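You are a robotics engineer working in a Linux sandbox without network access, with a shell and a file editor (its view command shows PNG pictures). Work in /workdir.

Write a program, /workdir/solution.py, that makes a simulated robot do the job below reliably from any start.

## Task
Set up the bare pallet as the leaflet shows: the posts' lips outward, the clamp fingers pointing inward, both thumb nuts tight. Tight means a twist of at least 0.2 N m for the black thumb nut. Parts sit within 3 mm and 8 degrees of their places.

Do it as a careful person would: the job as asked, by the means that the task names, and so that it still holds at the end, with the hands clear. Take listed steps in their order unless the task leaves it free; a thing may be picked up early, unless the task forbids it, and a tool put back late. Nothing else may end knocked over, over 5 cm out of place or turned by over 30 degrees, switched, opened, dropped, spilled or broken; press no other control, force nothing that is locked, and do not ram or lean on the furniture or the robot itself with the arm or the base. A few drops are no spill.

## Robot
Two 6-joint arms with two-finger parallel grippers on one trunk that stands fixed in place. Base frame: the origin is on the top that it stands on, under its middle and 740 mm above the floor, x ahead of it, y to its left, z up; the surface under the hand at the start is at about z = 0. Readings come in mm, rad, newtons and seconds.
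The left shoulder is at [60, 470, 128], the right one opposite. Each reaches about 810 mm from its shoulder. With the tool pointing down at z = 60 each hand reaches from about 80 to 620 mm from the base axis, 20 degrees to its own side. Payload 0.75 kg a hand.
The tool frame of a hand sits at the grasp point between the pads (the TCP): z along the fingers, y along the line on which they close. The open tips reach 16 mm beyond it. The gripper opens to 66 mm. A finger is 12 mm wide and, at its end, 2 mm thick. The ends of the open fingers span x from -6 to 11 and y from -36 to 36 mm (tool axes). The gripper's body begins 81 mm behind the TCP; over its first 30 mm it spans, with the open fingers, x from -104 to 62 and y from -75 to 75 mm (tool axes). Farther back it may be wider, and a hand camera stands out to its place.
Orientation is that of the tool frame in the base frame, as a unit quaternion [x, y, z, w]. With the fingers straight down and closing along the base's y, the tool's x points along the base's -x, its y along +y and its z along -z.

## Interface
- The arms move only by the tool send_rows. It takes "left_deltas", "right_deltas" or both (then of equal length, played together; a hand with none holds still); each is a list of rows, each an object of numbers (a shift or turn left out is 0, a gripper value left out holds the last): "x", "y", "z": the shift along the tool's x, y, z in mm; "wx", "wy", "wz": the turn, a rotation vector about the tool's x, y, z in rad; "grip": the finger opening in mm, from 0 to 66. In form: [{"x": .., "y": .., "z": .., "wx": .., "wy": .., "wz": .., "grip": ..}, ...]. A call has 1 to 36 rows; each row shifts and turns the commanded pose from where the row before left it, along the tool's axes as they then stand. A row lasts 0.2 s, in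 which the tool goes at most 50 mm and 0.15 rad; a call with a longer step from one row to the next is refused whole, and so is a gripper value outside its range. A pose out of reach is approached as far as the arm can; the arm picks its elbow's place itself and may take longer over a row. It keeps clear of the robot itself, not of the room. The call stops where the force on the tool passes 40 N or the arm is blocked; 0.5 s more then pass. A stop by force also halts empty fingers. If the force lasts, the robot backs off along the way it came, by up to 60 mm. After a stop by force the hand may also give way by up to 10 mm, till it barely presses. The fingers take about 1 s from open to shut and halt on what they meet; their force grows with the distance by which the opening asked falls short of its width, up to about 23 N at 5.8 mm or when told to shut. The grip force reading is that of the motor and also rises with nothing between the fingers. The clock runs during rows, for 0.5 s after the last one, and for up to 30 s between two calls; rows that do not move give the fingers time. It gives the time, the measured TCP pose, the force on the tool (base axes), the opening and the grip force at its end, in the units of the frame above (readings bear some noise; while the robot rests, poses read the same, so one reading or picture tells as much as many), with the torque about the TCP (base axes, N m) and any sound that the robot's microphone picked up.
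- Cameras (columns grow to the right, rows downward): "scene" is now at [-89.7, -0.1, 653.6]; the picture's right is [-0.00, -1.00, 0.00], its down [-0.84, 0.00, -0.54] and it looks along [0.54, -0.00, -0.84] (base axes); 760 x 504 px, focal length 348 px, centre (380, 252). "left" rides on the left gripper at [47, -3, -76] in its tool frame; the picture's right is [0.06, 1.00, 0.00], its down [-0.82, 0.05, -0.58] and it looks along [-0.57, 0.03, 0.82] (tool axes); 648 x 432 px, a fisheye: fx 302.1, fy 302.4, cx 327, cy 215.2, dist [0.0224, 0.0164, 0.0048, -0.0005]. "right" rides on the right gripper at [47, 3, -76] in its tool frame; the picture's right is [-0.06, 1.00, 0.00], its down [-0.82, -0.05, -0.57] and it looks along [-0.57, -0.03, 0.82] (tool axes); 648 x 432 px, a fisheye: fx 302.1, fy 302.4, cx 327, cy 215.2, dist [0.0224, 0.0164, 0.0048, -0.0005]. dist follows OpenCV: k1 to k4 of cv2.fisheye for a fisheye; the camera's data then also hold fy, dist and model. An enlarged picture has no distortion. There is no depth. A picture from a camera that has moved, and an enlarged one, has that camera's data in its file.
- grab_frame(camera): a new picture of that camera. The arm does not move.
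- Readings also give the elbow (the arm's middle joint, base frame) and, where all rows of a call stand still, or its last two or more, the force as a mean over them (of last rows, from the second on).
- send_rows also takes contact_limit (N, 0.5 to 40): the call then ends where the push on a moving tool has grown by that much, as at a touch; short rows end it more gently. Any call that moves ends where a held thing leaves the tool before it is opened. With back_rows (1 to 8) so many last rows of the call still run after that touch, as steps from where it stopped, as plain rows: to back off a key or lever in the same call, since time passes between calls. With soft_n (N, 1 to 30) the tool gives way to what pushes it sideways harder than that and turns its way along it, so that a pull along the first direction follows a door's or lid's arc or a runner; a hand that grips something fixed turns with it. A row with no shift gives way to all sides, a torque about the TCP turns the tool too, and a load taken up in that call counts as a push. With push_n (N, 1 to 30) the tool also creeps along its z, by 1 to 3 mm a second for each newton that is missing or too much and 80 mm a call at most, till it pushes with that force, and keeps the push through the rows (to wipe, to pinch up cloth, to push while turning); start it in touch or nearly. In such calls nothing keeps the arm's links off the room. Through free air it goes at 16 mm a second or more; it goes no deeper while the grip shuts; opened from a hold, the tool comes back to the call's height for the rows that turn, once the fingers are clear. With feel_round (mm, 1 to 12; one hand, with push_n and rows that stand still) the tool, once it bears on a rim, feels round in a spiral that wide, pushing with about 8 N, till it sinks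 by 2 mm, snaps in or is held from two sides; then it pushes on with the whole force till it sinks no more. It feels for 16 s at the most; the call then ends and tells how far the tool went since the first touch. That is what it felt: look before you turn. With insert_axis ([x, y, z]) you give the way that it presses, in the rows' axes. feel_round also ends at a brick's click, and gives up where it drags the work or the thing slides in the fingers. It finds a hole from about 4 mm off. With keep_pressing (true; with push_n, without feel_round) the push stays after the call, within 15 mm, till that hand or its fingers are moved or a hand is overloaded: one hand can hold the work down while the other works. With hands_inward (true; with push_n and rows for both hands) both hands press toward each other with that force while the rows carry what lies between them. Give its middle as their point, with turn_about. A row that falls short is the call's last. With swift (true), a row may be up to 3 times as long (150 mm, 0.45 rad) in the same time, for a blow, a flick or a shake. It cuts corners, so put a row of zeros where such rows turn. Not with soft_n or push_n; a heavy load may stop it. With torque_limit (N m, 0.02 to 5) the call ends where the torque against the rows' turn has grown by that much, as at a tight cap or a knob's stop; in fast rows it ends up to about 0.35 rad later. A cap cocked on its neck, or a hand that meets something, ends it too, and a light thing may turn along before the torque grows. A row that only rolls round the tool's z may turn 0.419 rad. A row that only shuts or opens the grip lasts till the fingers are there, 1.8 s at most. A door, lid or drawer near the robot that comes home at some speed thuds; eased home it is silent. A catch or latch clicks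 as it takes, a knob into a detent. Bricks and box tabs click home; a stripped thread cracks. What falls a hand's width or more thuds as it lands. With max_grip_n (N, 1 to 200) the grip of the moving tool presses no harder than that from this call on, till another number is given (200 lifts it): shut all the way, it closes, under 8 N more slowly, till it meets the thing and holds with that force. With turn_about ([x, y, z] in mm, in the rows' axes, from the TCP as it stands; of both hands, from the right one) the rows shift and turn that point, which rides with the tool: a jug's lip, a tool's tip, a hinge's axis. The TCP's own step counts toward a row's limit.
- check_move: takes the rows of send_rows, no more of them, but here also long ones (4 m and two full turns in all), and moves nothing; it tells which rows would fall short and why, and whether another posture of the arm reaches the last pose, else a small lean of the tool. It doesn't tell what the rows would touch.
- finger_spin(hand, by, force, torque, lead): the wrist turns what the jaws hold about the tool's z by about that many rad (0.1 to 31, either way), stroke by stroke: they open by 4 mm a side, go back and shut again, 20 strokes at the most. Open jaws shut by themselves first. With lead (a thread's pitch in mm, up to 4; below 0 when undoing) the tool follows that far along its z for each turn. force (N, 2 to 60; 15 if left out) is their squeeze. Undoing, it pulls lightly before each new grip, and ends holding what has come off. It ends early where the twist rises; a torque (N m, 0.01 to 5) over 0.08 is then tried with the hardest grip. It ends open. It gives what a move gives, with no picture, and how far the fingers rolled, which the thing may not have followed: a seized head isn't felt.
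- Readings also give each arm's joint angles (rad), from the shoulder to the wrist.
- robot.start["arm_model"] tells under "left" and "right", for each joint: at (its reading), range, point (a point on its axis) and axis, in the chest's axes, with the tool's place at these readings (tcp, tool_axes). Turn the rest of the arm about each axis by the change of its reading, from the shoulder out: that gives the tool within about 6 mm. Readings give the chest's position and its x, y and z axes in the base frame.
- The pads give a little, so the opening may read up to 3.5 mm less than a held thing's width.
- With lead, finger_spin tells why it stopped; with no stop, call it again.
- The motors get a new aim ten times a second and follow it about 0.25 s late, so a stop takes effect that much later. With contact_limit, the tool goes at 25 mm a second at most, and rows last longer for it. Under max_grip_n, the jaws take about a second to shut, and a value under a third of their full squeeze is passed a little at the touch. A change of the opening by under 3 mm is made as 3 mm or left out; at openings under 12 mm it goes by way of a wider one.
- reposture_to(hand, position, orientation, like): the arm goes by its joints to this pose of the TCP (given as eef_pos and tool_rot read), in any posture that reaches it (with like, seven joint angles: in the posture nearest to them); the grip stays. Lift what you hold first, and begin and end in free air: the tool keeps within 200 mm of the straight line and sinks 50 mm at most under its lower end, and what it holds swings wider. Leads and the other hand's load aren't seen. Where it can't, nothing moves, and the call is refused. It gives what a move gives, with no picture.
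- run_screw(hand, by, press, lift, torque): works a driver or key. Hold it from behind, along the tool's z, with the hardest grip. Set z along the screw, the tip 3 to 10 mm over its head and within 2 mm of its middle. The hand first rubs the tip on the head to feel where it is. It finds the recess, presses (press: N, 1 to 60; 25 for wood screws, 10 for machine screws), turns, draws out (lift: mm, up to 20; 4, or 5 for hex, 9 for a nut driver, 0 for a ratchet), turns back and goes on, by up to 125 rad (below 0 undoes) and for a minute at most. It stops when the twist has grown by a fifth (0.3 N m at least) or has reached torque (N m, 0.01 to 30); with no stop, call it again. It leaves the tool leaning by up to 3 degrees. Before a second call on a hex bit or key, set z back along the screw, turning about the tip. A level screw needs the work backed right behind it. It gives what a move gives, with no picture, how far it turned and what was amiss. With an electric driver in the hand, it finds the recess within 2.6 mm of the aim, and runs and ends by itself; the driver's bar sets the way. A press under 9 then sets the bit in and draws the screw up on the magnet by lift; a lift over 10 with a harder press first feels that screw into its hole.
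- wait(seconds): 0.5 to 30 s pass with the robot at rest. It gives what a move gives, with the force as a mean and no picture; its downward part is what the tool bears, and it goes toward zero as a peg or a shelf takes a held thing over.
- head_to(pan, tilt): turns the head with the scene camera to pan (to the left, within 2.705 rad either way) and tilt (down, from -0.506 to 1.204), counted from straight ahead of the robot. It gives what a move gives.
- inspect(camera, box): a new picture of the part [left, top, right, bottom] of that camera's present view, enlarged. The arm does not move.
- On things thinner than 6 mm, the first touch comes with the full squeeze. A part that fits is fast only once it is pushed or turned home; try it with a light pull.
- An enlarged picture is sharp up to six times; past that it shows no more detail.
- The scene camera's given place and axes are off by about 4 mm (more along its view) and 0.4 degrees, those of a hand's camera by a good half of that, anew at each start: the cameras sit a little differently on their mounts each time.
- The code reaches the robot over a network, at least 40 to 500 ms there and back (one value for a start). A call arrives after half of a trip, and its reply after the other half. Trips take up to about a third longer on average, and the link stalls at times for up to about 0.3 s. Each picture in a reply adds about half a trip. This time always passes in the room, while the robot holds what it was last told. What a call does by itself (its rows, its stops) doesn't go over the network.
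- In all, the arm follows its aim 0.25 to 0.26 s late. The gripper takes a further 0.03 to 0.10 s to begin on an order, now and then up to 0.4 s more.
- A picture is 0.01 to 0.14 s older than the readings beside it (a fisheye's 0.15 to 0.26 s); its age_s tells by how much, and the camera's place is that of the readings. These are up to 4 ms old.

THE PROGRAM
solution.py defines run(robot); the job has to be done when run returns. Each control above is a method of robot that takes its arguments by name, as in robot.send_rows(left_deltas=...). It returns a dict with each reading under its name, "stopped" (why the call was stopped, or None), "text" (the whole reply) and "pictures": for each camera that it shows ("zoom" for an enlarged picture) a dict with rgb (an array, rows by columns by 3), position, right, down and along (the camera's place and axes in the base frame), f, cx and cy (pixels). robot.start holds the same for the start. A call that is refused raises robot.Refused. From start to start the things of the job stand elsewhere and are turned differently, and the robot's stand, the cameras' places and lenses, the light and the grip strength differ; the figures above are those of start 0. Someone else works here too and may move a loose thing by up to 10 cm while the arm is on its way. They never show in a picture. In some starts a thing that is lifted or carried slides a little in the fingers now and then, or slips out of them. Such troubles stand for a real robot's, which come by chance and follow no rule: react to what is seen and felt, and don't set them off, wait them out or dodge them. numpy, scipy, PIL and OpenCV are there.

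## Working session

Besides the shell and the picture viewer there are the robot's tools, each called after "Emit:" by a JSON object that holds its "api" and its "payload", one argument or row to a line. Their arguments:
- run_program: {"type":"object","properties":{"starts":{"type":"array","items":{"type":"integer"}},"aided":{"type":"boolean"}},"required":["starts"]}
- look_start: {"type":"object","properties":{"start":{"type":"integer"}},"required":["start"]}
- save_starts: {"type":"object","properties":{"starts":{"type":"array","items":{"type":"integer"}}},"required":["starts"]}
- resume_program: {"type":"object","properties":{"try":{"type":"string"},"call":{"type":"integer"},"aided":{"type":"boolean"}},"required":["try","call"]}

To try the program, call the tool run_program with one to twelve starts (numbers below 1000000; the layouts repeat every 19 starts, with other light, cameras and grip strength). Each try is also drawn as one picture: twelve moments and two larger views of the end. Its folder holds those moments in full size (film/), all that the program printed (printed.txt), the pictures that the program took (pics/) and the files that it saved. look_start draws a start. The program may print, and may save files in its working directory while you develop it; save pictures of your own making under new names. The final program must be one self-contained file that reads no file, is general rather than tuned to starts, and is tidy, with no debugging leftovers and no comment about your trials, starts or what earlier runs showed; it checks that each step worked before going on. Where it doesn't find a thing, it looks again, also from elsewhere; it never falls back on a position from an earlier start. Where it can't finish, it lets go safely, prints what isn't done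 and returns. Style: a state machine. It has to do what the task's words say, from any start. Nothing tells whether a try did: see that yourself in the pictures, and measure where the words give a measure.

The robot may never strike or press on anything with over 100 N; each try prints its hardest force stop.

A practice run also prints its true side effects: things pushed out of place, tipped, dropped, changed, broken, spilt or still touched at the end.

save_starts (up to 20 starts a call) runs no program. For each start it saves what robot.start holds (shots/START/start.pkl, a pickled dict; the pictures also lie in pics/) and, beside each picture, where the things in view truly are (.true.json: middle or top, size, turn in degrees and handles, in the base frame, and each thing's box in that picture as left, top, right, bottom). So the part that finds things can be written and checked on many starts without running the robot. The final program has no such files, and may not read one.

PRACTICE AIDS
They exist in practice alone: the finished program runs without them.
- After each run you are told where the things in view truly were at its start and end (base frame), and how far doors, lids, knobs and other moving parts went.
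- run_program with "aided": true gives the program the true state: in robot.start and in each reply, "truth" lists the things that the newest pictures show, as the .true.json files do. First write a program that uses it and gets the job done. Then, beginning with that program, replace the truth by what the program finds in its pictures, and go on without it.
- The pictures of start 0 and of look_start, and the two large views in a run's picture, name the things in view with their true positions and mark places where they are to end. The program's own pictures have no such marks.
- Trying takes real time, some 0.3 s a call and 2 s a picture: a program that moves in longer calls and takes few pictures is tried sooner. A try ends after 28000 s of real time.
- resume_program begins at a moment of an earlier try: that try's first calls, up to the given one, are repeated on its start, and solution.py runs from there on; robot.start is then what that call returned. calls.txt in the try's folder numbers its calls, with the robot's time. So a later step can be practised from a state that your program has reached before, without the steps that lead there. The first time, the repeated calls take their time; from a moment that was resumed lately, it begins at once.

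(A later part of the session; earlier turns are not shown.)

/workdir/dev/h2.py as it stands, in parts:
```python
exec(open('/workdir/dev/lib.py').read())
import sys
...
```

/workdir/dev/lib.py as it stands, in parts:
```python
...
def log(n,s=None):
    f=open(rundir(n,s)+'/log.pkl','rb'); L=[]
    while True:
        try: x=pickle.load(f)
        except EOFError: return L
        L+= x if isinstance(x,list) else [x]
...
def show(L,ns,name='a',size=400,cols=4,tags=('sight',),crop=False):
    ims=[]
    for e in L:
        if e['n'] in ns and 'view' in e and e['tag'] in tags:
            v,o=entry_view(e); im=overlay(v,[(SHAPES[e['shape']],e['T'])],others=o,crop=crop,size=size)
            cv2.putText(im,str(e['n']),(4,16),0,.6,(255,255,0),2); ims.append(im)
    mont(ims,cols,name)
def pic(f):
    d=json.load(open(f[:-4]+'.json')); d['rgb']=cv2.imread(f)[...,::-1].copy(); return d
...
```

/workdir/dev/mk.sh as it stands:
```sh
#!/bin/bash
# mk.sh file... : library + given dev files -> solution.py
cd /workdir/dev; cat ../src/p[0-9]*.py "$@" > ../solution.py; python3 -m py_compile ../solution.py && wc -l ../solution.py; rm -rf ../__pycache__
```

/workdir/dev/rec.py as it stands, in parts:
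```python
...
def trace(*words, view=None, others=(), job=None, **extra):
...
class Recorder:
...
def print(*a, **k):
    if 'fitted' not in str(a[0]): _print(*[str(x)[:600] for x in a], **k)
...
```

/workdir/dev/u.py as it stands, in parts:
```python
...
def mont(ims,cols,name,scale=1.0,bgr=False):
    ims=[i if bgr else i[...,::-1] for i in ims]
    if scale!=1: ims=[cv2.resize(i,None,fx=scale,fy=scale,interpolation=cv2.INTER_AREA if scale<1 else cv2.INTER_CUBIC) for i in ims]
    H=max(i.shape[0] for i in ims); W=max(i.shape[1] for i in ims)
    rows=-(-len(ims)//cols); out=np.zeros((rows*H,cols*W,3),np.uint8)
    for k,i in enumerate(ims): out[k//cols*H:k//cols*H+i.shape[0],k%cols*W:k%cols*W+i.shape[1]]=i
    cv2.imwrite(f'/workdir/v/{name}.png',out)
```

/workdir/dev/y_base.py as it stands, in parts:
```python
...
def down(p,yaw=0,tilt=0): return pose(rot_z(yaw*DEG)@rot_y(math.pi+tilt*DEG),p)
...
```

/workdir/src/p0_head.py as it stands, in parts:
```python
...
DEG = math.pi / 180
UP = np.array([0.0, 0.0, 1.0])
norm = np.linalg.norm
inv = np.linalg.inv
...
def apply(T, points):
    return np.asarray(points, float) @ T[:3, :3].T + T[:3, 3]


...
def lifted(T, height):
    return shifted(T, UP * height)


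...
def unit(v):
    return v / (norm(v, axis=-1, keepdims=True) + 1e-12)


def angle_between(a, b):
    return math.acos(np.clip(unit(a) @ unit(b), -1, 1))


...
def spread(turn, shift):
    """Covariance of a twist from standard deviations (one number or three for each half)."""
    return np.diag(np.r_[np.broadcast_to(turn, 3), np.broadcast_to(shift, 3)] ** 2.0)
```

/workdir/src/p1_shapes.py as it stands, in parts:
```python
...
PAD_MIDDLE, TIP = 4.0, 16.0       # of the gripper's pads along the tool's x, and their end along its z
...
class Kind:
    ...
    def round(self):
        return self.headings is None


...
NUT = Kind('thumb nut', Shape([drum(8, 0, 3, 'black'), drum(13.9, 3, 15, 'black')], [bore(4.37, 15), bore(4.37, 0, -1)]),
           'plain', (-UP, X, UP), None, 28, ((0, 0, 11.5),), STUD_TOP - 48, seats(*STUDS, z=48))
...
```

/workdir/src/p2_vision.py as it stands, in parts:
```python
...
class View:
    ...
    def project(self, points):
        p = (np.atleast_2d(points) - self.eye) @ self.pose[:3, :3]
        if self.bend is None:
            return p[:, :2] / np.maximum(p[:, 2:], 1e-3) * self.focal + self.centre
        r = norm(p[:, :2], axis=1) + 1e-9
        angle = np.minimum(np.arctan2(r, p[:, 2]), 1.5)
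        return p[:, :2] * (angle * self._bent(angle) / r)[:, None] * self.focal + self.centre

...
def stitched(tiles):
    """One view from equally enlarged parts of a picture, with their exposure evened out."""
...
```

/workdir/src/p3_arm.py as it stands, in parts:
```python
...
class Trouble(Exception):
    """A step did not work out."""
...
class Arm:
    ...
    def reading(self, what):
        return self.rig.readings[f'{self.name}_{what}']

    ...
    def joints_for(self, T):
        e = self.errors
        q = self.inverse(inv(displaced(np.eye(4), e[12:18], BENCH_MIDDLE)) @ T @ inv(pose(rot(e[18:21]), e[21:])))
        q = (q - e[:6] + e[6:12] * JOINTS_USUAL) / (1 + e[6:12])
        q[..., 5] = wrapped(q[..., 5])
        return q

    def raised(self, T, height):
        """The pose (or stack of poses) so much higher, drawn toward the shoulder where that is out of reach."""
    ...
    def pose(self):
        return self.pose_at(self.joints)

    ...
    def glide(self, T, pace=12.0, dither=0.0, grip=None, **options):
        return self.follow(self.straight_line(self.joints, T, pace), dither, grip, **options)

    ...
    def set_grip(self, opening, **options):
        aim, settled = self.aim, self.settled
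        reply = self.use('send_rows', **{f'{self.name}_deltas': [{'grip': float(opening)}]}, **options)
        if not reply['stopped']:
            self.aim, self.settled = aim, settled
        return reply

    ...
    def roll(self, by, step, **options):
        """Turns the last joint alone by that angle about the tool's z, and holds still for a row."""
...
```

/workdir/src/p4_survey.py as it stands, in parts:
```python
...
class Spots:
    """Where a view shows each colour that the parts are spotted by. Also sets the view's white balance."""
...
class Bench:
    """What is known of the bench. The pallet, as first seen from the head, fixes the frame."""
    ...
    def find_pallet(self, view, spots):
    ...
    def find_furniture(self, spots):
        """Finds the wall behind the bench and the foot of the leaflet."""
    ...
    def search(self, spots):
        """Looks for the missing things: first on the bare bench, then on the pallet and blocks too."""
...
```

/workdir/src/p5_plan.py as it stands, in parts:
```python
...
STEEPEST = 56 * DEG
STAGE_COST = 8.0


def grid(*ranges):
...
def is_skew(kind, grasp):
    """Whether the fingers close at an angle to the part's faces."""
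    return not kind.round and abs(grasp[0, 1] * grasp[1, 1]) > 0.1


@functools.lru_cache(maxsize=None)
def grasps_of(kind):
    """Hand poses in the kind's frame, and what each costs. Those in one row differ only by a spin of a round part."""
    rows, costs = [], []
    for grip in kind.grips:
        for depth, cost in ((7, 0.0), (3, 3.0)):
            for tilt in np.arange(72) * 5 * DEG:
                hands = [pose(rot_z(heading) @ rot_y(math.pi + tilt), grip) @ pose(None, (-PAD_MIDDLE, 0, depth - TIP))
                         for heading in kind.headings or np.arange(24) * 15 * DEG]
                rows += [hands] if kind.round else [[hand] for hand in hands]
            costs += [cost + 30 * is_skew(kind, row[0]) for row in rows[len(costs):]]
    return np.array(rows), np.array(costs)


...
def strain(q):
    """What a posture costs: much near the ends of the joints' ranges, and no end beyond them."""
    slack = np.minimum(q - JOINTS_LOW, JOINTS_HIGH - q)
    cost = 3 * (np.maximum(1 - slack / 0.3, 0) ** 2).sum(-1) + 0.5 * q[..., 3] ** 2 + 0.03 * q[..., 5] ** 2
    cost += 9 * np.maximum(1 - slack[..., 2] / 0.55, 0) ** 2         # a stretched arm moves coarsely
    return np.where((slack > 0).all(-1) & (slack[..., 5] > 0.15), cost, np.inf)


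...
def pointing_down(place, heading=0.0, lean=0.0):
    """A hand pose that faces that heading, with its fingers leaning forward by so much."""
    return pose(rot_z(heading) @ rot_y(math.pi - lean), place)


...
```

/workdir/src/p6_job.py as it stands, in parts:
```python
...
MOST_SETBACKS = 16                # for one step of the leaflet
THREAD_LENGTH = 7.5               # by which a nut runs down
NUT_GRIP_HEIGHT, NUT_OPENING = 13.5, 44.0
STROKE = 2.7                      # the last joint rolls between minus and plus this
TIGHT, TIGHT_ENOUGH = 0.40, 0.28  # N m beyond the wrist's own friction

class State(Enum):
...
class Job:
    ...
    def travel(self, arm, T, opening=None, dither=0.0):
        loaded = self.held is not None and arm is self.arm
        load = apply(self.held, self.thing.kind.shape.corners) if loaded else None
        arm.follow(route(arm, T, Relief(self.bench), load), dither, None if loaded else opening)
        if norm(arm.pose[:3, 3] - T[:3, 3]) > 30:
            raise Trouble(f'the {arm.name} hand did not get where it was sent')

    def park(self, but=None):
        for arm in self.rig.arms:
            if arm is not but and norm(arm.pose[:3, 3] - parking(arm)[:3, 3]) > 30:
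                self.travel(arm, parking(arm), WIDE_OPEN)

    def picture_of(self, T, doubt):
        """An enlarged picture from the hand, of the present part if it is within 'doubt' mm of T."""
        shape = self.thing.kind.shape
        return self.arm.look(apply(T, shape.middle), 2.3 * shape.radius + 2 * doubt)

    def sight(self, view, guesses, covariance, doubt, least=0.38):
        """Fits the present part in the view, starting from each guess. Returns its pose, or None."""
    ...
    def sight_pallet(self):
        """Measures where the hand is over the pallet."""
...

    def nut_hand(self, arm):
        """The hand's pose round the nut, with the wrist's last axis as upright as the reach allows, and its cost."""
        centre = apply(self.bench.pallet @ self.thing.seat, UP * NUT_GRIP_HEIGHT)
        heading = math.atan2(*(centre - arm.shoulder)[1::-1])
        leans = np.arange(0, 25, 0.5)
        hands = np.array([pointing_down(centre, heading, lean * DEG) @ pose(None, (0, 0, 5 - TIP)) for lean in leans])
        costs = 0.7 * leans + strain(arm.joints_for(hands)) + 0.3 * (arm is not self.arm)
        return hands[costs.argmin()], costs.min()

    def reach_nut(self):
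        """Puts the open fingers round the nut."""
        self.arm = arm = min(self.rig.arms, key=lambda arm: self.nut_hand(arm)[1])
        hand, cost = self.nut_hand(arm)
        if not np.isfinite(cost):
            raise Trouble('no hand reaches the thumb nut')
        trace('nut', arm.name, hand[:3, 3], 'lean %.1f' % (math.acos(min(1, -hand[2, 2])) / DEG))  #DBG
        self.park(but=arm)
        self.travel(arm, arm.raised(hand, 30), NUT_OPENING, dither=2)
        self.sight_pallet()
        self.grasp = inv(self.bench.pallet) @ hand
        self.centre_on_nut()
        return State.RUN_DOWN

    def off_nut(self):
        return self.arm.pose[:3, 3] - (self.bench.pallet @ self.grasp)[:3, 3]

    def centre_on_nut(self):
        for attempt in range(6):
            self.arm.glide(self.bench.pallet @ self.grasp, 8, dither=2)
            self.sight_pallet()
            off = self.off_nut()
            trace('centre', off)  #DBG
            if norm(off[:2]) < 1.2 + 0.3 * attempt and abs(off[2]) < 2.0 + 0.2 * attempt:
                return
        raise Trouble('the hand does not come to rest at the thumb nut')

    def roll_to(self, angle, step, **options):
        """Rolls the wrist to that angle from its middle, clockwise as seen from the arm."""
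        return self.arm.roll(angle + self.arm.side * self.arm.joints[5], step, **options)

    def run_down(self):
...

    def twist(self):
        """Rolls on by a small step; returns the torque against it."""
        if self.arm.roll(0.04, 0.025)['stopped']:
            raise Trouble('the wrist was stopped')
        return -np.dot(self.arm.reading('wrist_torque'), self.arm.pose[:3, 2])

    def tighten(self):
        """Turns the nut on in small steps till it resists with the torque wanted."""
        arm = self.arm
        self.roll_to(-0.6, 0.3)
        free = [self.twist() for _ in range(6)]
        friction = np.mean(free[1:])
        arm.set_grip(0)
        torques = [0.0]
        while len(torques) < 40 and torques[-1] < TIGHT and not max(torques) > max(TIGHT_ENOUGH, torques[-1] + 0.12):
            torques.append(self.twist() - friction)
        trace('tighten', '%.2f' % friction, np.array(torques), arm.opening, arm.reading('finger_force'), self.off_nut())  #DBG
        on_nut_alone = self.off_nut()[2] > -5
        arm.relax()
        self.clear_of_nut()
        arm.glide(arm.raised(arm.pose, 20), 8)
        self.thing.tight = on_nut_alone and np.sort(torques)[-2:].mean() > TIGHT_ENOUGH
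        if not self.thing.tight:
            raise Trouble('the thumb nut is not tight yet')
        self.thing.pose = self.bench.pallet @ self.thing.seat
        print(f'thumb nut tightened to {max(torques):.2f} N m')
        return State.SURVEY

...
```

```bash
cd /workdir/dev; ls ../shots | tr '\n' ' '; cat u.py | head -30; cat > h3.py <<'EOF'
exec(open('/workdir/dev/lib.py').read())
ims=[]
for s in range(19):
    im=cv2.imread(glob.glob(f'/workdir/shots/{s}/pics/*scene.png')[0])[...,::-1]
    g=im.astype(int).min(2)
    ims.append(cv2.resize(im[0:215,215:545],None,fx=1.15,fy=1.15,interpolation=cv2.INTER_CUBIC).copy())
    cv2.putText(ims[-1],str(s),(4,20),0,.7,(255,255,0),2)
mont(ims,5,'leaf')
EOF
python3 h3.py
```

```text
0 1 10 11 12 13 14 15 16 17 18 2 3 4 5 6 7 8 9 import pickle,glob,cv2,numpy as np
def load(n,s=None): return pickle.load(open(glob.glob(f'/workdir/runs/{n:03d}_'+('*' if s is None else f'start{s}')+'/log.pkl')[0],'rb'))
def mont(ims,cols,name,scale=1.0,bgr=False):
    ims=[i if bgr else i[...,::-1] for i in ims]
    if scale!=1: ims=[cv2.resize(i,None,fx=scale,fy=scale,interpolation=cv2.INTER_AREA if scale<1 else cv2.INTER_CUBIC) for i in ims]
    H=max(i.shape[0] for i in ims); W=max(i.shape[1] for i in ims)
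    rows=-(-len(ims)//cols); out=np.zeros((rows*H,cols*W,3),np.uint8)
    for k,i in enumerate(ims): out[k//cols*H:k//cols*H+i.shape[0],k%cols*W:k%cols*W+i.shape[1]]=i
    cv2.imwrite(f'/workdir/v/{name}.png',out)
```

View /workdir/v/leaf.png

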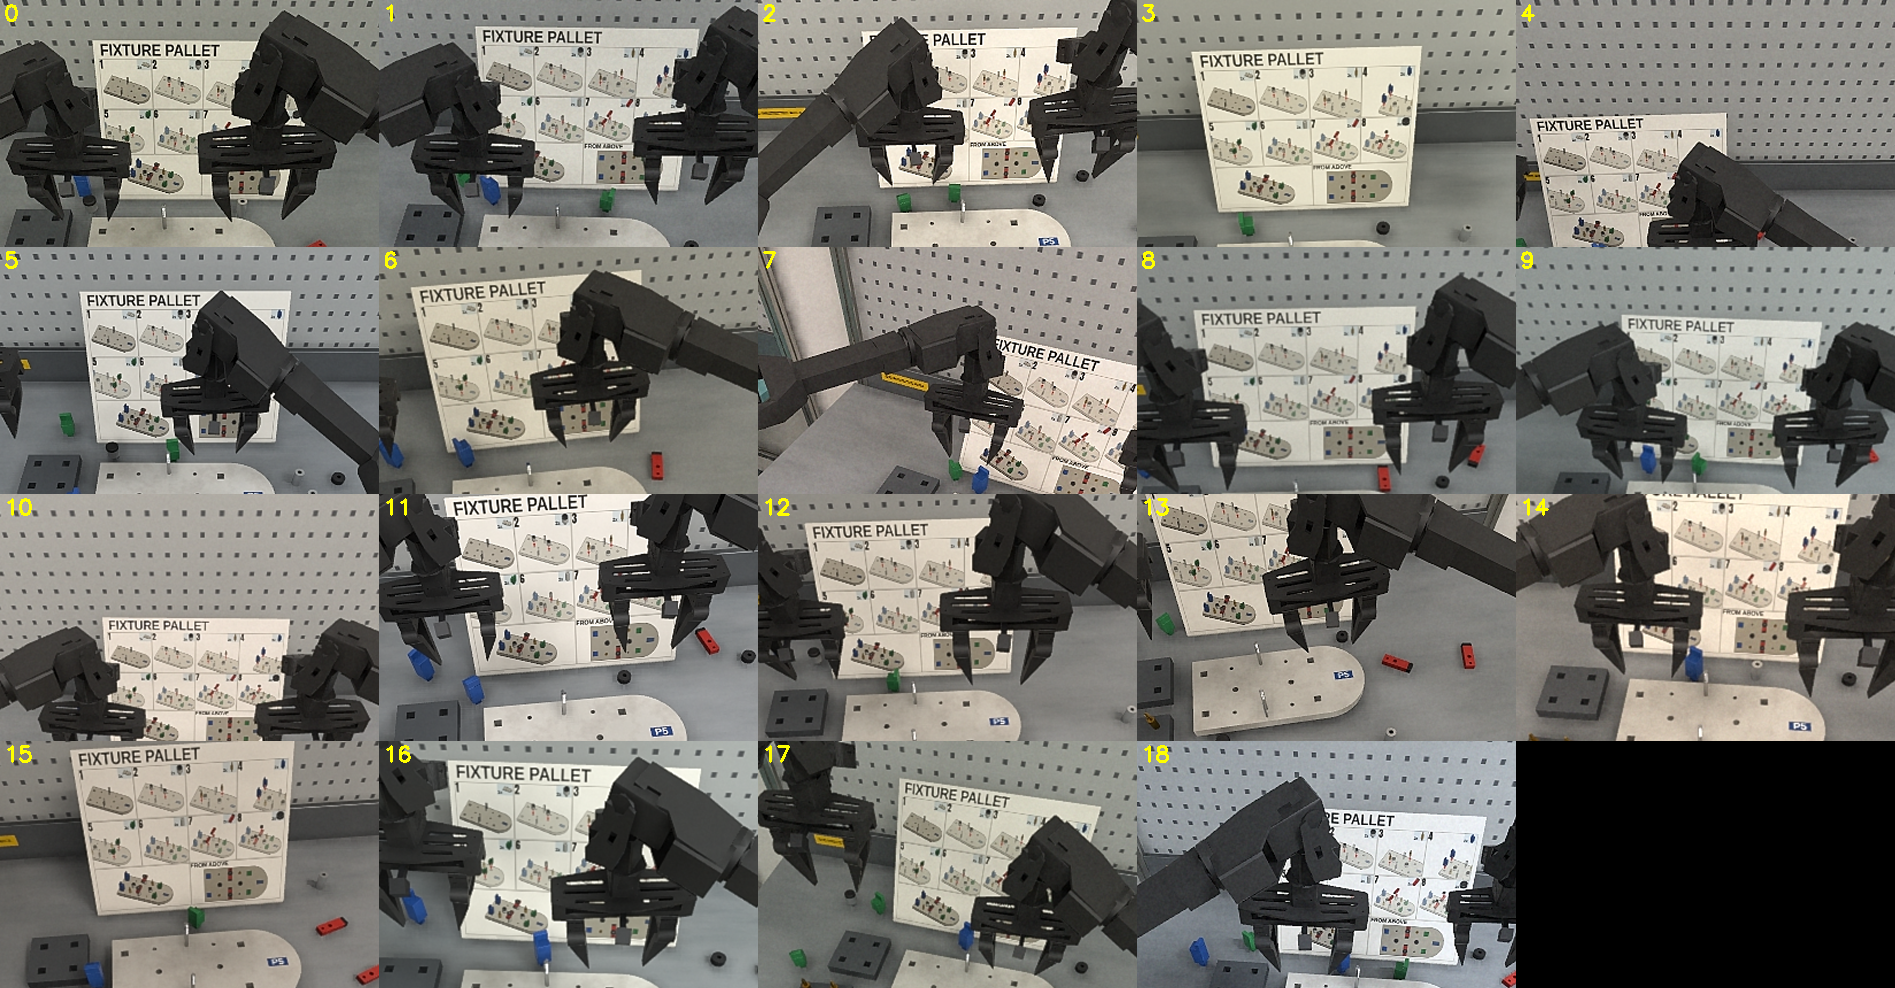

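```bash
cd /workdir/dev; cat > h4.py <<'EOF'
exec(open('/workdir/dev/lib.py').read())
import sys
ims=[]
for d in sorted(glob.glob('/workdir/runs/02[3-9]_start*')):
    fs=[f for f in sorted(glob.glob(d+'/pics/*zoom*.png'))]
    if len(fs)<10: continue
    P=[pic(f) for f in fs[:6]]
    if any(p['rgb'].shape[1]!=760 for p in P): print(d,'odd'); continue
    v=stitched(P); b=Bench([np.array([60,470,128]),np.array([60,-470,128])])
    b.find_pallet(v,Spots(v)); b.find_furniture(Spots(v))
    yy,zz=np.meshgrid(np.arange(215,-215,-.9),np.arange(190,0,-.9))
    px=v.project(apply(b.leaflet,np.c_[0*yy.ravel(),yy.ravel(),zz.ravel()])).reshape(*yy.shape,2).astype('f4')
    im=cv2.remap(np.clip(v.rgb,0,255).astype('u1'),px[...,0],px[...,1],cv2.INTER_CUBIC)
    cv2.putText(im,d[-11:],(4,206),0,.5,(255,0,0),1); ims.append(im)
mont(ims,4,'leaf')
L=log(25,48); show(L,[159,162,170,173,176,179,192,195,207,210,228,241],'a',size=330,cols=6)
EOF
python3 h4.py
```

```text
(no output)
```

View /workdir/v/leaf.png

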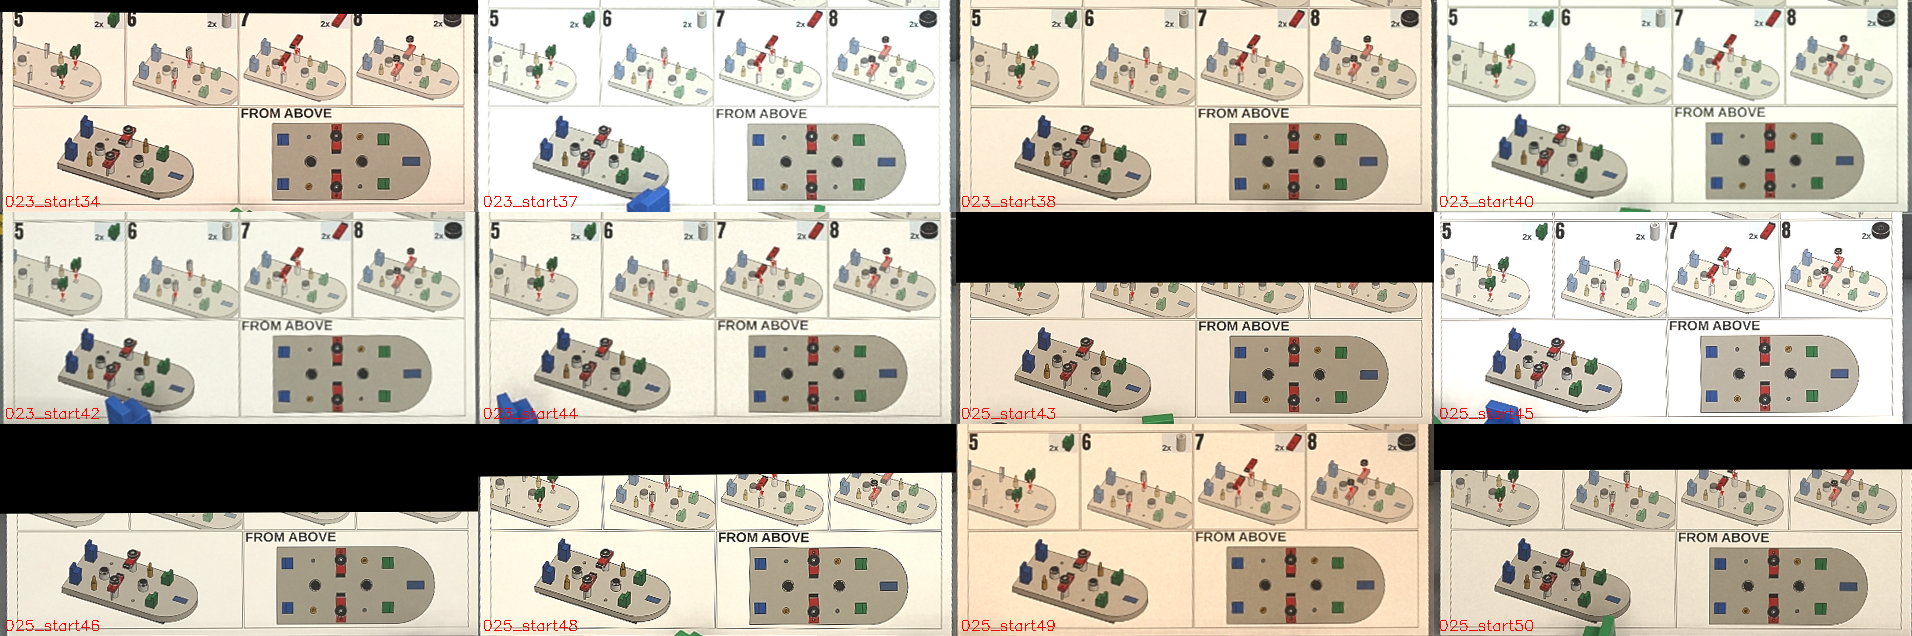

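View /workdir/v/a.png

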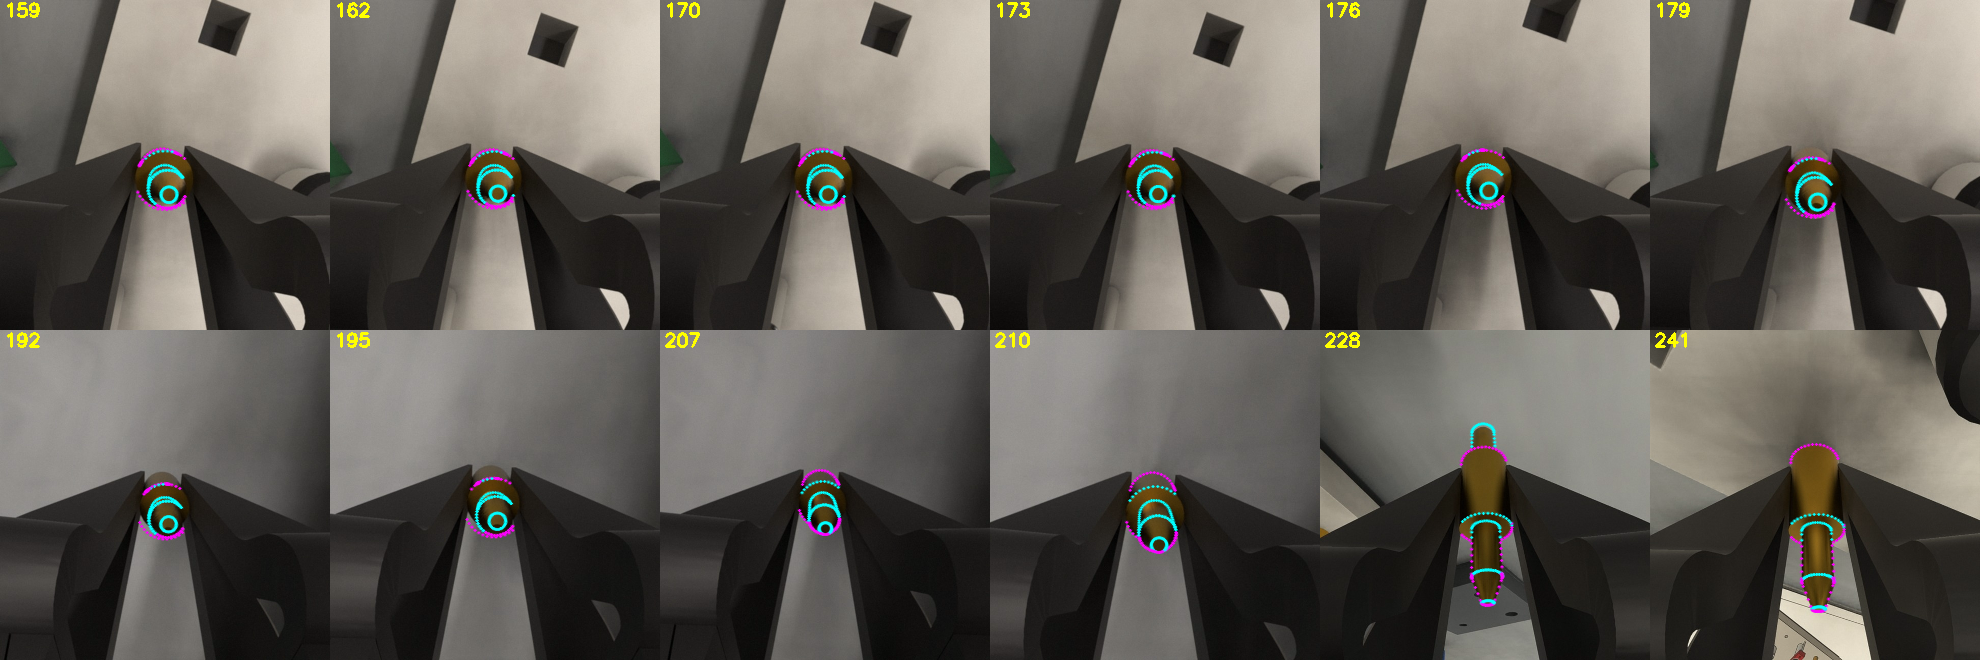

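```bash
cd /workdir/dev; cat > h5.py <<'EOF'
import re,glob,sys,collections
out=collections.defaultdict(list)
for f in sorted(glob.glob('/workdir/runs/%s_start*/trace.txt'%sys.argv[1])):
    cur=None
    for l in open(f):
        w=l.split()
        if len(w)<3: continue
        if w[2]=='place': cur=dict(run=f[14:-10],n=w[0],al=0,ins=[],tilt=re.search(r'tilt (\d+)',l)[1],q3=re.findall(r'\[([^\]]*)\]',l)[-1].split()[2],seat='True' in l)
        if cur is None: continue
        if w[2]=='==' and w[3]=='ALIGN' and 'kind' not in cur: cur['kind']=' '.join(w[5:]); out[cur['kind']].append(cur)
        if w[2]=='align': cur['al']+=1
        if w[2]=='insert':
            v=[float(x) for x in re.findall(r'\[([^\]]*)\]',l)[0].split()]; cur['ins'].append((w[3],round((v[0]**2+v[1]**2)**.5,1),v[2]))
for k,v in out.items():
    print(k,len(v),'first time',sum(len(c['ins'])==1 for c in v),'aligns',collections.Counter(c['al'] for c in v).most_common(),'heights',[c['ins'][-1][2] for c in v if c['ins']])
    for c in v:
        if len(c['ins'])!=1: print('    ',c['run'],c['n'],'tilt',c['tilt'],'q3',c['q3'],'al',c['al'],c['ins'])
EOF
python3 h5.py '02[35]'
```

```text
rest pad 24 first time 21 aligns [(2, 10), (1, 8), (3, 4), (4, 2)] heights [0.5, 0.1, -0.2, 0.3, 0.4, 0.6, -0.1, -0.3, 0.3, 0.3, 0.2, 0.4, 0.3, 0.3, 0.1, 0.2, 0.4, 0.6, -0.0, 0.1, 0.1, -0.2, 0.4, 0.4]
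     023_start37 114 tilt 50 q3 1.24 al 2 [('6', 0.4, 14.3), ('8', 0.4, 0.3)]
     023_start38 99 tilt 50 q3 1.01 al 1 [('6', 0.5, 14.2), ('8', 0.4, 0.6)]
     025_start46 75 tilt 15 q3 1.01 al 1 [('6', 0.6, 6.4), ('8', 0.6, 0.6)]
locating pin 25 first time 19 aligns [(2, 13), (3, 5), (1, 4), (5, 1), (4, 1), (6, 1)] heights [0.4, 0.3, -0.4, 0.8, -0.0, 0.9, -0.2, -0.1, 0.4, -0.3, 0.1, 1.3, 0.5, 0.4, -0.3, 0.3, 0.3, 0.8, -0.1, 6.5, 0.3, 0.2, 0.5, 0.3, 1.0]
     023_start34 138 tilt 55 q3 1.25 al 2 [('6', 1.1, 15.1), ('8', 0.5, 0.3)]
     023_start37 147 tilt 0 q3 1.34 al 1 [('6', 2.8, 16.0), ('8', 2.0, 8.8), ('11', 0.8, -0.4)]
     023_start42 138 tilt 20 q3 1.01 al 2 [('6', 4.0, 18.0), ('8', 0.6, 3.2), ('11', 1.5, -0.3)]
     025_start43 139 tilt 20 q3 0.95 al 3 [('6', 0.3, 4.1), ('8', 0.3, 0.4)]
     025_start46 145 tilt 20 q3 0.87 al 2 [('6', 0.4, 18.1), ('8', 0.4, 0.8)]
     025_start48 138 tilt 20 q3 1.01 al 6 [('6', 4.3, 17.0), ('6', 3.6, 17.6), ('6', 3.3, 17.5), ('8', 0.4, 3.5), ('11', 2.8, 6.5)]
tall post 24 first time 22 aligns [(2, 11), (1, 8), (3, 3), (4, 2)] heights [-1.4, -1.3, -1.7, -0.6, -1.6, -1.2, -1.7, -1.3, -1.2, -1.4, -1.4, -1.3, -1.4, -1.4, -0.9, -1.4, -1.0, -1.4, -1.9, -1.7, -1.7, -1.4, -1.3, -0.8]
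     023_start34 203 tilt 5 q3 1.03 al 1 [('6', 0.6, 12.2), ('8', 0.6, -1.3)]
     025_start50 182 tilt 1 q3 1.68 al 1 [('6', 1.2, 14.8), ('8', 1.6, -1.3)]
short post 24 first time 21 aligns [(2, 13), (3, 5), (1, 4), (4, 2)] heights [-1.1, -0.5, -1.1, -1.3, -1.3, -1.1, -1.6, -1.3, -1.4, -1.3, -1.5, -1.4, -0.5, -1.3, -1.8, -1.0, -1.0, -0.6, -1.4, -0.8, -1.3, -1.3, -1.6, -1.3]
     023_start37 275 tilt 10 q3 1.71 al 1 [('6', 0.5, 8.3), ('8', 1.1, -1.1)]
     023_start42 233 tilt 15 q3 0.99 al 2 [('6', 0.5, 12.1), ('8', 0.4, -1.4)]
     025_start46 290 tilt 5 q3 0.82 al 2 [('6', 0.8, 13.3), ('8', 0.5, -0.6)]
spacer sleeve 24 first time 4 aligns [(2, 11), (3, 6), (1, 5), (4, 2)] heights [0.0, 1.3, 0.1, -0.1, 0.4, 0.6, -0.4, 0.1, -0.1, 0.3, 0.5, -0.2, 0.1, 0.3, 0.1, -0.2, 0.6, 0.4, 0.2, 0.5, 0.2, 0.2, 0.3, 1.0]
     023_start37 361 tilt 5 q3 1.16 al 3 [('6', 2.1, 61.9), ('8', 0.4, 35.9), ('11', 0.7, 0.1)]
     023_start37 398 tilt 25 q3 1.1 al 2 [('6', 1.2, 35.8), ('8', 0.5, -0.1)]
     023_start38 333 tilt 15 q3 1.02 al 3 [('6', 0.4, 36.1), ('8', 0.6, 0.4)]
     023_start38 397 tilt 15 q3 1.12 al 2 [('6', 0.6, 36.4), ('8', 0.6, 0.6)]
     023_start40 320 tilt 0 q3 1.47 al 3 [('6', 0.7, 35.7), ('8', 0.9, -0.4)]
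     023_start40 368 tilt 5 q3 1.17 al 3 [('6', 0.9, 36.2), ('8', 0.9, 0.1)]
     023_start42 325 tilt 0 q3 1.28 al 1 [('6', 0.9, 36.0), ('8', 0.2, -0.1)]
     023_start42 354 tilt 30 q3 1.05 al 2 [('6', 0.8, 36.5), ('8', 0.9, 0.3)]
     023_start44 361 tilt 10 q3 1.19 al 1 [('6', 0.8, 36.3), ('8', 0.4, 0.5)]
     023_start44 392 tilt 15 q3 1.1 al 4 [('6', 0.8, 36.6), ('8', 3.1, -0.2)]
     025_start43 412 tilt 15 q3 1.09 al 2 [('6', 1.1, 36.0), ('8', 1.0, 37.5), ('11', 0.9, 0.1)]
     025_start43 452 tilt 30 q3 1.04 al 3 [('6', 0.3, 16.8), ('8', 0.9, 0.3)]
     025_start45 362 tilt 25 q3 1.07 al 2 [('6', 0.9, 16.5), ('8', 1.7, -0.2)]
     025_start46 327 tilt 15 q3 1.52 al 1 [('6', 0.9, 36.6), ('8', 0.1, 0.6)]
     025_start48 478 tilt 15 q3 1.07 al 2 [('6', 1.3, 36.2), ('8', 1.4, 10.6), ('11', 1.1, 0.2)]
     025_start48 543 tilt 15 q3 1.15 al 2 [('6', 0.7, 36.2), ('8', 0.6, 0.5)]
     025_start49 364 tilt 15 q3 1.32 al 2 [('6', 1.3, 36.5), ('8', 0.5, 0.2)]
     025_start49 399 tilt 15 q3 1.28 al 2 [('6', 0.7, 36.1), ('8', 0.8, 0.2)]
     025_start50 336 tilt 20 q3 1.14 al 2 [('6', 0.6, 36.2), ('8', 0.6, 0.3)]
     025_start50 371 tilt 30 q3 1.03 al 1 [('6', 0.5, 36.0), ('8', 0.6, 1.0)]
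clamp finger 25 first time 20 aligns [(1, 9), (2, 9), (4, 3), (3, 3), (5, 1)] heights [0.2, 0.5, -0.5, -0.2, -0.1, 0.3, -0.6, -0.2, -0.1, 25.9, -0.2, -0.2, 0.3, -0.2, 0.2, -0.4, -0.3, 0.3, 0.4, 0.6, -0.2, 0.2, 0.0, 0.2, 0.5]
     023_start42 464 tilt 14 q3 0.98 al 3 [('6', 3.8, 26.0), ('8', 5.6, 26.0), ('11', 5.9, 25.9)]
     023_start42 492 tilt 14 q3 0.98 al 2 [('6', 2.9, 25.7), ('8', 1.2, -0.2)]
     025_start46 428 tilt 20 q3 0.9 al 1 [('6', 1.1, 25.2), ('8', 0.8, 0.3)]
     025_start48 579 tilt 20 q3 0.88 al 1 [('6', 1.3, 25.5), ('8', 0.9, 0.6)]
     025_start48 635 tilt 15 q3 1.05 al 3 [('6', 4.0, 26.0), ('6', 1.0, -0.2)]
thumb nut 24 first time 18 aligns [(2, 14), (3, 7), (1, 3)] heights [8.3, 7.4, 8.6, 9.2, 6.8, 7.8, 7.6, 7.4, 7.9, 7.4, 8.1, 8.1, 7.1, 8.6, 7.2, 8.4, 7.4, 7.4, 6.9, 7.4, 7.8, 8.2, 7.2, 7.7]
     023_start37 580 tilt 20 q3 1. al 2 [('6', 3.4, 15.1), ('8', 0.4, 9.2)]
     023_start38 512 tilt 15 q3 1.04 al 2 [('6', 1.9, 13.3), ('8', 0.7, 6.8)]
     025_start43 583 tilt 15 q3 1.04 al 3 [('6', 1.9, 13.6), ('8', 0.8, 7.1)]
     025_start46 513 tilt 14 q3 1.03 al 2 [('6', 1.6, 12.8), ('8', 0.3, 7.4)]
     025_start46 610 tilt 29 q3 0.99 al 2 [('6', 1.3, 13.3), ('8', 0.5, 7.4)]
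     025_start48 677 tilt 10 q3 1.42 al 3 [('6', 3.1, 13.7), ('6', 0.7, 6.9)]
```

```bash
cd /workdir/src; grep -c stroke ../runs/025_start*/trace.txt; python3 - <<'EOF'
import re
p=open('p5_plan.py').read()
p=p.replace("""STAGE_COST = 8.0
""","""STAGE_COST = 8.0
CAMERA_SIGHT = unit(np.array([-43.0, 0.0, 85.0]))           # from a hand's camera to its pads, in the tool frame
""")
p=p.replace('''@functools.lru_cache(maxsize=None)
def grasps_of(kind):''','''def end_on(grasp):
    """Up to 1 as the hand's camera looks along the part's axis, so that its length and lean hardly show."""
    return max(1 - angle_between(grasp[:3, :3] @ CAMERA_SIGHT, -UP) / (22 * DEG), 0)


@functools.lru_cache(maxsize=None)
def grasps_of(kind):''')
p=p.replace("costs += [cost + 30 * is_skew(kind, row[0]) for row in rows[len(costs):]]","costs += [cost + 30 * is_skew(kind, row[0]) + 6 * end_on(row[0]) for row in rows[len(costs):]]")
open('p5_plan.py','w').write(p)
p=open('p6_job.py').read()
a=p.index("    def nut_hand(self, arm):"); b=p.index("    def twist(self):")
p=p[:a]+'''    def nut_hand(self, arm):
        """The hand's pose round the nut, with the wrist's last axis as upright as the reach allows, and its cost."""
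        centre = apply(self.thing.pose, UP * NUT_GRIP_HEIGHT)
        heading = math.atan2(*(centre - arm.shoulder)[1::-1])
        leans = np.arange(0, 25, 0.5)
        hands = np.array([pointing_down(centre, heading, lean * DEG) @ pose(None, (0, 0, 5 - TIP)) for lean in leans])
        costs = 0.7 * leans + strain(arm.joints_for(hands)) + 0.3 * (arm is not self.arm)
        return hands[costs.argmin()], costs.min()

    def reach_nut(self):
        """Puts the open fingers round the nut."""
        self.arm = arm = min(self.rig.arms, key=lambda arm: self.nut_hand(arm)[1])
        hand, cost = self.nut_hand(arm)
        if not np.isfinite(cost):
            raise Trouble('no hand reaches the thumb nut')
        trace('nut', arm.name, hand[:3, 3], 'lean %.1f' % (math.acos(min(1, -hand[2, 2])) / DEG))  #DBG
        self.park(but=arm)
        self.travel(arm, arm.raised(hand, 30), NUT_OPENING, dither=2)
        self.sight_pallet()
        self.grasp = inv(self.thing.pose) @ hand
        self.centre_on_nut()
        return State.RUN_DOWN

    def off_nut(self):
        return self.arm.pose[:3, 3] - (self.thing.pose @ self.grasp)[:3, 3]

    def thread_left(self):
        return self.thing.pose[2, 3] - (self.bench.pallet @ self.thing.seat)[2, 3]

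    def centre_on_nut(self):
        for attempt in range(6):
            self.arm.glide(self.thing.pose @ self.grasp, 8, dither=2)
            self.sight_pallet()
            off = self.off_nut()
            trace('centre', off)  #DBG
            if norm(off[:2]) < 1.2 + 0.3 * attempt and abs(off[2]) < 2.0 + 0.2 * attempt:
                return
        raise Trouble('the hand does not come to rest at the thumb nut')

    def roll_to(self, angle, step):
        """Rolls the wrist to that angle from its middle, clockwise as seen from the arm. Tells whether it got there."""
        return not self.arm.roll(angle + self.arm.side * self.arm.joints[5], step, torque_limit=SNUG)['stopped']

    def run_down(self):
        """Spins the nut down its stud, stroke by stroke, till it meets the clamp finger."""
        arm, thing = self.arm, self.thing
        for _ in range(14):
            free = self.roll_to(-STROKE, 0.4)
            if free:
                arm.set_grip(0)
                if abs(arm.opening - NUT.width) > 5:
                    raise Trouble('the fingers did not close on the thumb nut')
                free = self.roll_to(STROKE, 0.3)
                thing.pose = lifted(thing.pose, -min(THREAD_PITCH * STROKE / math.pi, self.thread_left()))
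            trace('stroke', self.off_nut(), '%.2f' % arm.joints[5], arm.reading('wrist_torque'), arm.reading('contact_force'), arm.opening, free)  #DBG
            if free:
                arm.set_grip(NUT_OPENING)
            else:
                self.clear_of_nut()
            off = self.off_nut()
            if not free or norm(off[:2]) > 2.0 or not -1.8 - self.thread_left() / 2 < off[2] < 3.0:
                self.roll_to(0, 0.4)
                self.centre_on_nut()
            if not free and self.sight_nut() < 1.5:
                return State.TIGHTEN
        raise Trouble('the thumb nut does not run down')

    def clear_of_nut(self):
        """Opens the fingers while the hand rises, for after a stop the arm would sag onto the clamp finger."""
        self.arm.glide(lifted(self.arm.pose, 12), 3, grip=NUT_OPENING)

    def sight_nut(self):
        """Measures how far the nut has still to run down."""
        thing = self.thing
        T = self.sight(self.picture_of(thing.pose, 6), [thing.pose], spread(1 * DEG, [0.5, 0.5, 5]), 6)
        if T is None:
            raise Trouble('the thumb nut does not show on its stud')
        thing.pose = lifted(thing.pose, max(T[2, 3] - thing.pose[2, 3], -self.thread_left()))
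        trace('nut height', '%.1f' % self.thread_left())  #DBG
        return self.thread_left()

'''+p[b:]
p=p.replace("""THREAD_LENGTH = 7.5               # by which a nut runs down
""","""THREAD_LENGTH, THREAD_PITCH = 7.5, 1.25       # by which a nut runs down, in all and in one turn
""")
p=p.replace("""TIGHT, TIGHT_ENOUGH = 0.40, 0.28  # N m beyond the wrist's own friction""","""SNUG, TIGHT_ENOUGH, TIGHT = 0.15, 0.28, 0.40  # N m beyond the wrist's own friction""")
p=p.replace("""        self.roll_to(-0.6, 0.3)
        free = [self.twist() for _ in range(6)]
        friction = np.mean(free[1:])
""","""        if not self.roll_to(-0.6, 0.3):
            raise Trouble('the wrist was stopped')
        friction = np.mean([self.twist() for _ in range(6)][1:])
""")
p=p.replace("""        self.thing.pose = self.bench.pallet @ self.thing.seat
        print(f'thumb nut tightened""","""        print(f'thumb nut tightened""")
open('p6_job.py','w').write(p)
EOF
cat > ../dev/drop.py <<'EOF'

# ---- stress test (development only): lets go of parts on the way
import random
RND = random.Random(int(os.getcwd().split('start')[-1]) + 1000)
DROP = dict(armed=None, count=collections.Counter(), chance=0.45)
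def WATCH(job, state):
    DROP['armed'] = None
    if state is State.CARRY and DROP['count'][job.thing.kind] < 2 and RND.random() < DROP['chance']:
        DROP['armed'] = job
_get = Recorder.__getattr__
def _getattr(self, name):
    call = _get(self, name)
    def wrapped_call(**k):
        job = DROP['armed']
        if job is None or name != 'send_rows': return call(**k)
        key = job.arm.name + '_deltas'
        rows = k[key]; DROP['armed'] = None; DROP['count'][job.thing.kind] += 1
        i = RND.randrange(1, max(2, len(rows) - 3))
        rows = [dict(r) for r in rows[:i + 3]]; rows[min(i, len(rows) - 1)]['grip'] = job.thing.kind.width + 14.0
        call(**{key: rows})
        r = dict(call(**{key: [{'grip': 0.0}]}))
        trace('DROP', job.thing.kind.name, i, r[job.arm.name + '_eef_pos'])
        r['stopped'] = 'the held thing left the tool'
        return r
    return wrapped_call
Recorder.__getattr__ = _getattr
EOF
cd ../dev; ./mk.sh rec.py drop.py
```

```text
../runs/025_start43/trace.txt:15
../runs/025_start45/trace.txt:16
../runs/025_start46/trace.txt:14
../runs/025_start48/trace.txt:14
../runs/025_start49/trace.txt:15
../runs/025_start50/trace.txt:17
2078 ../solution.py
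```

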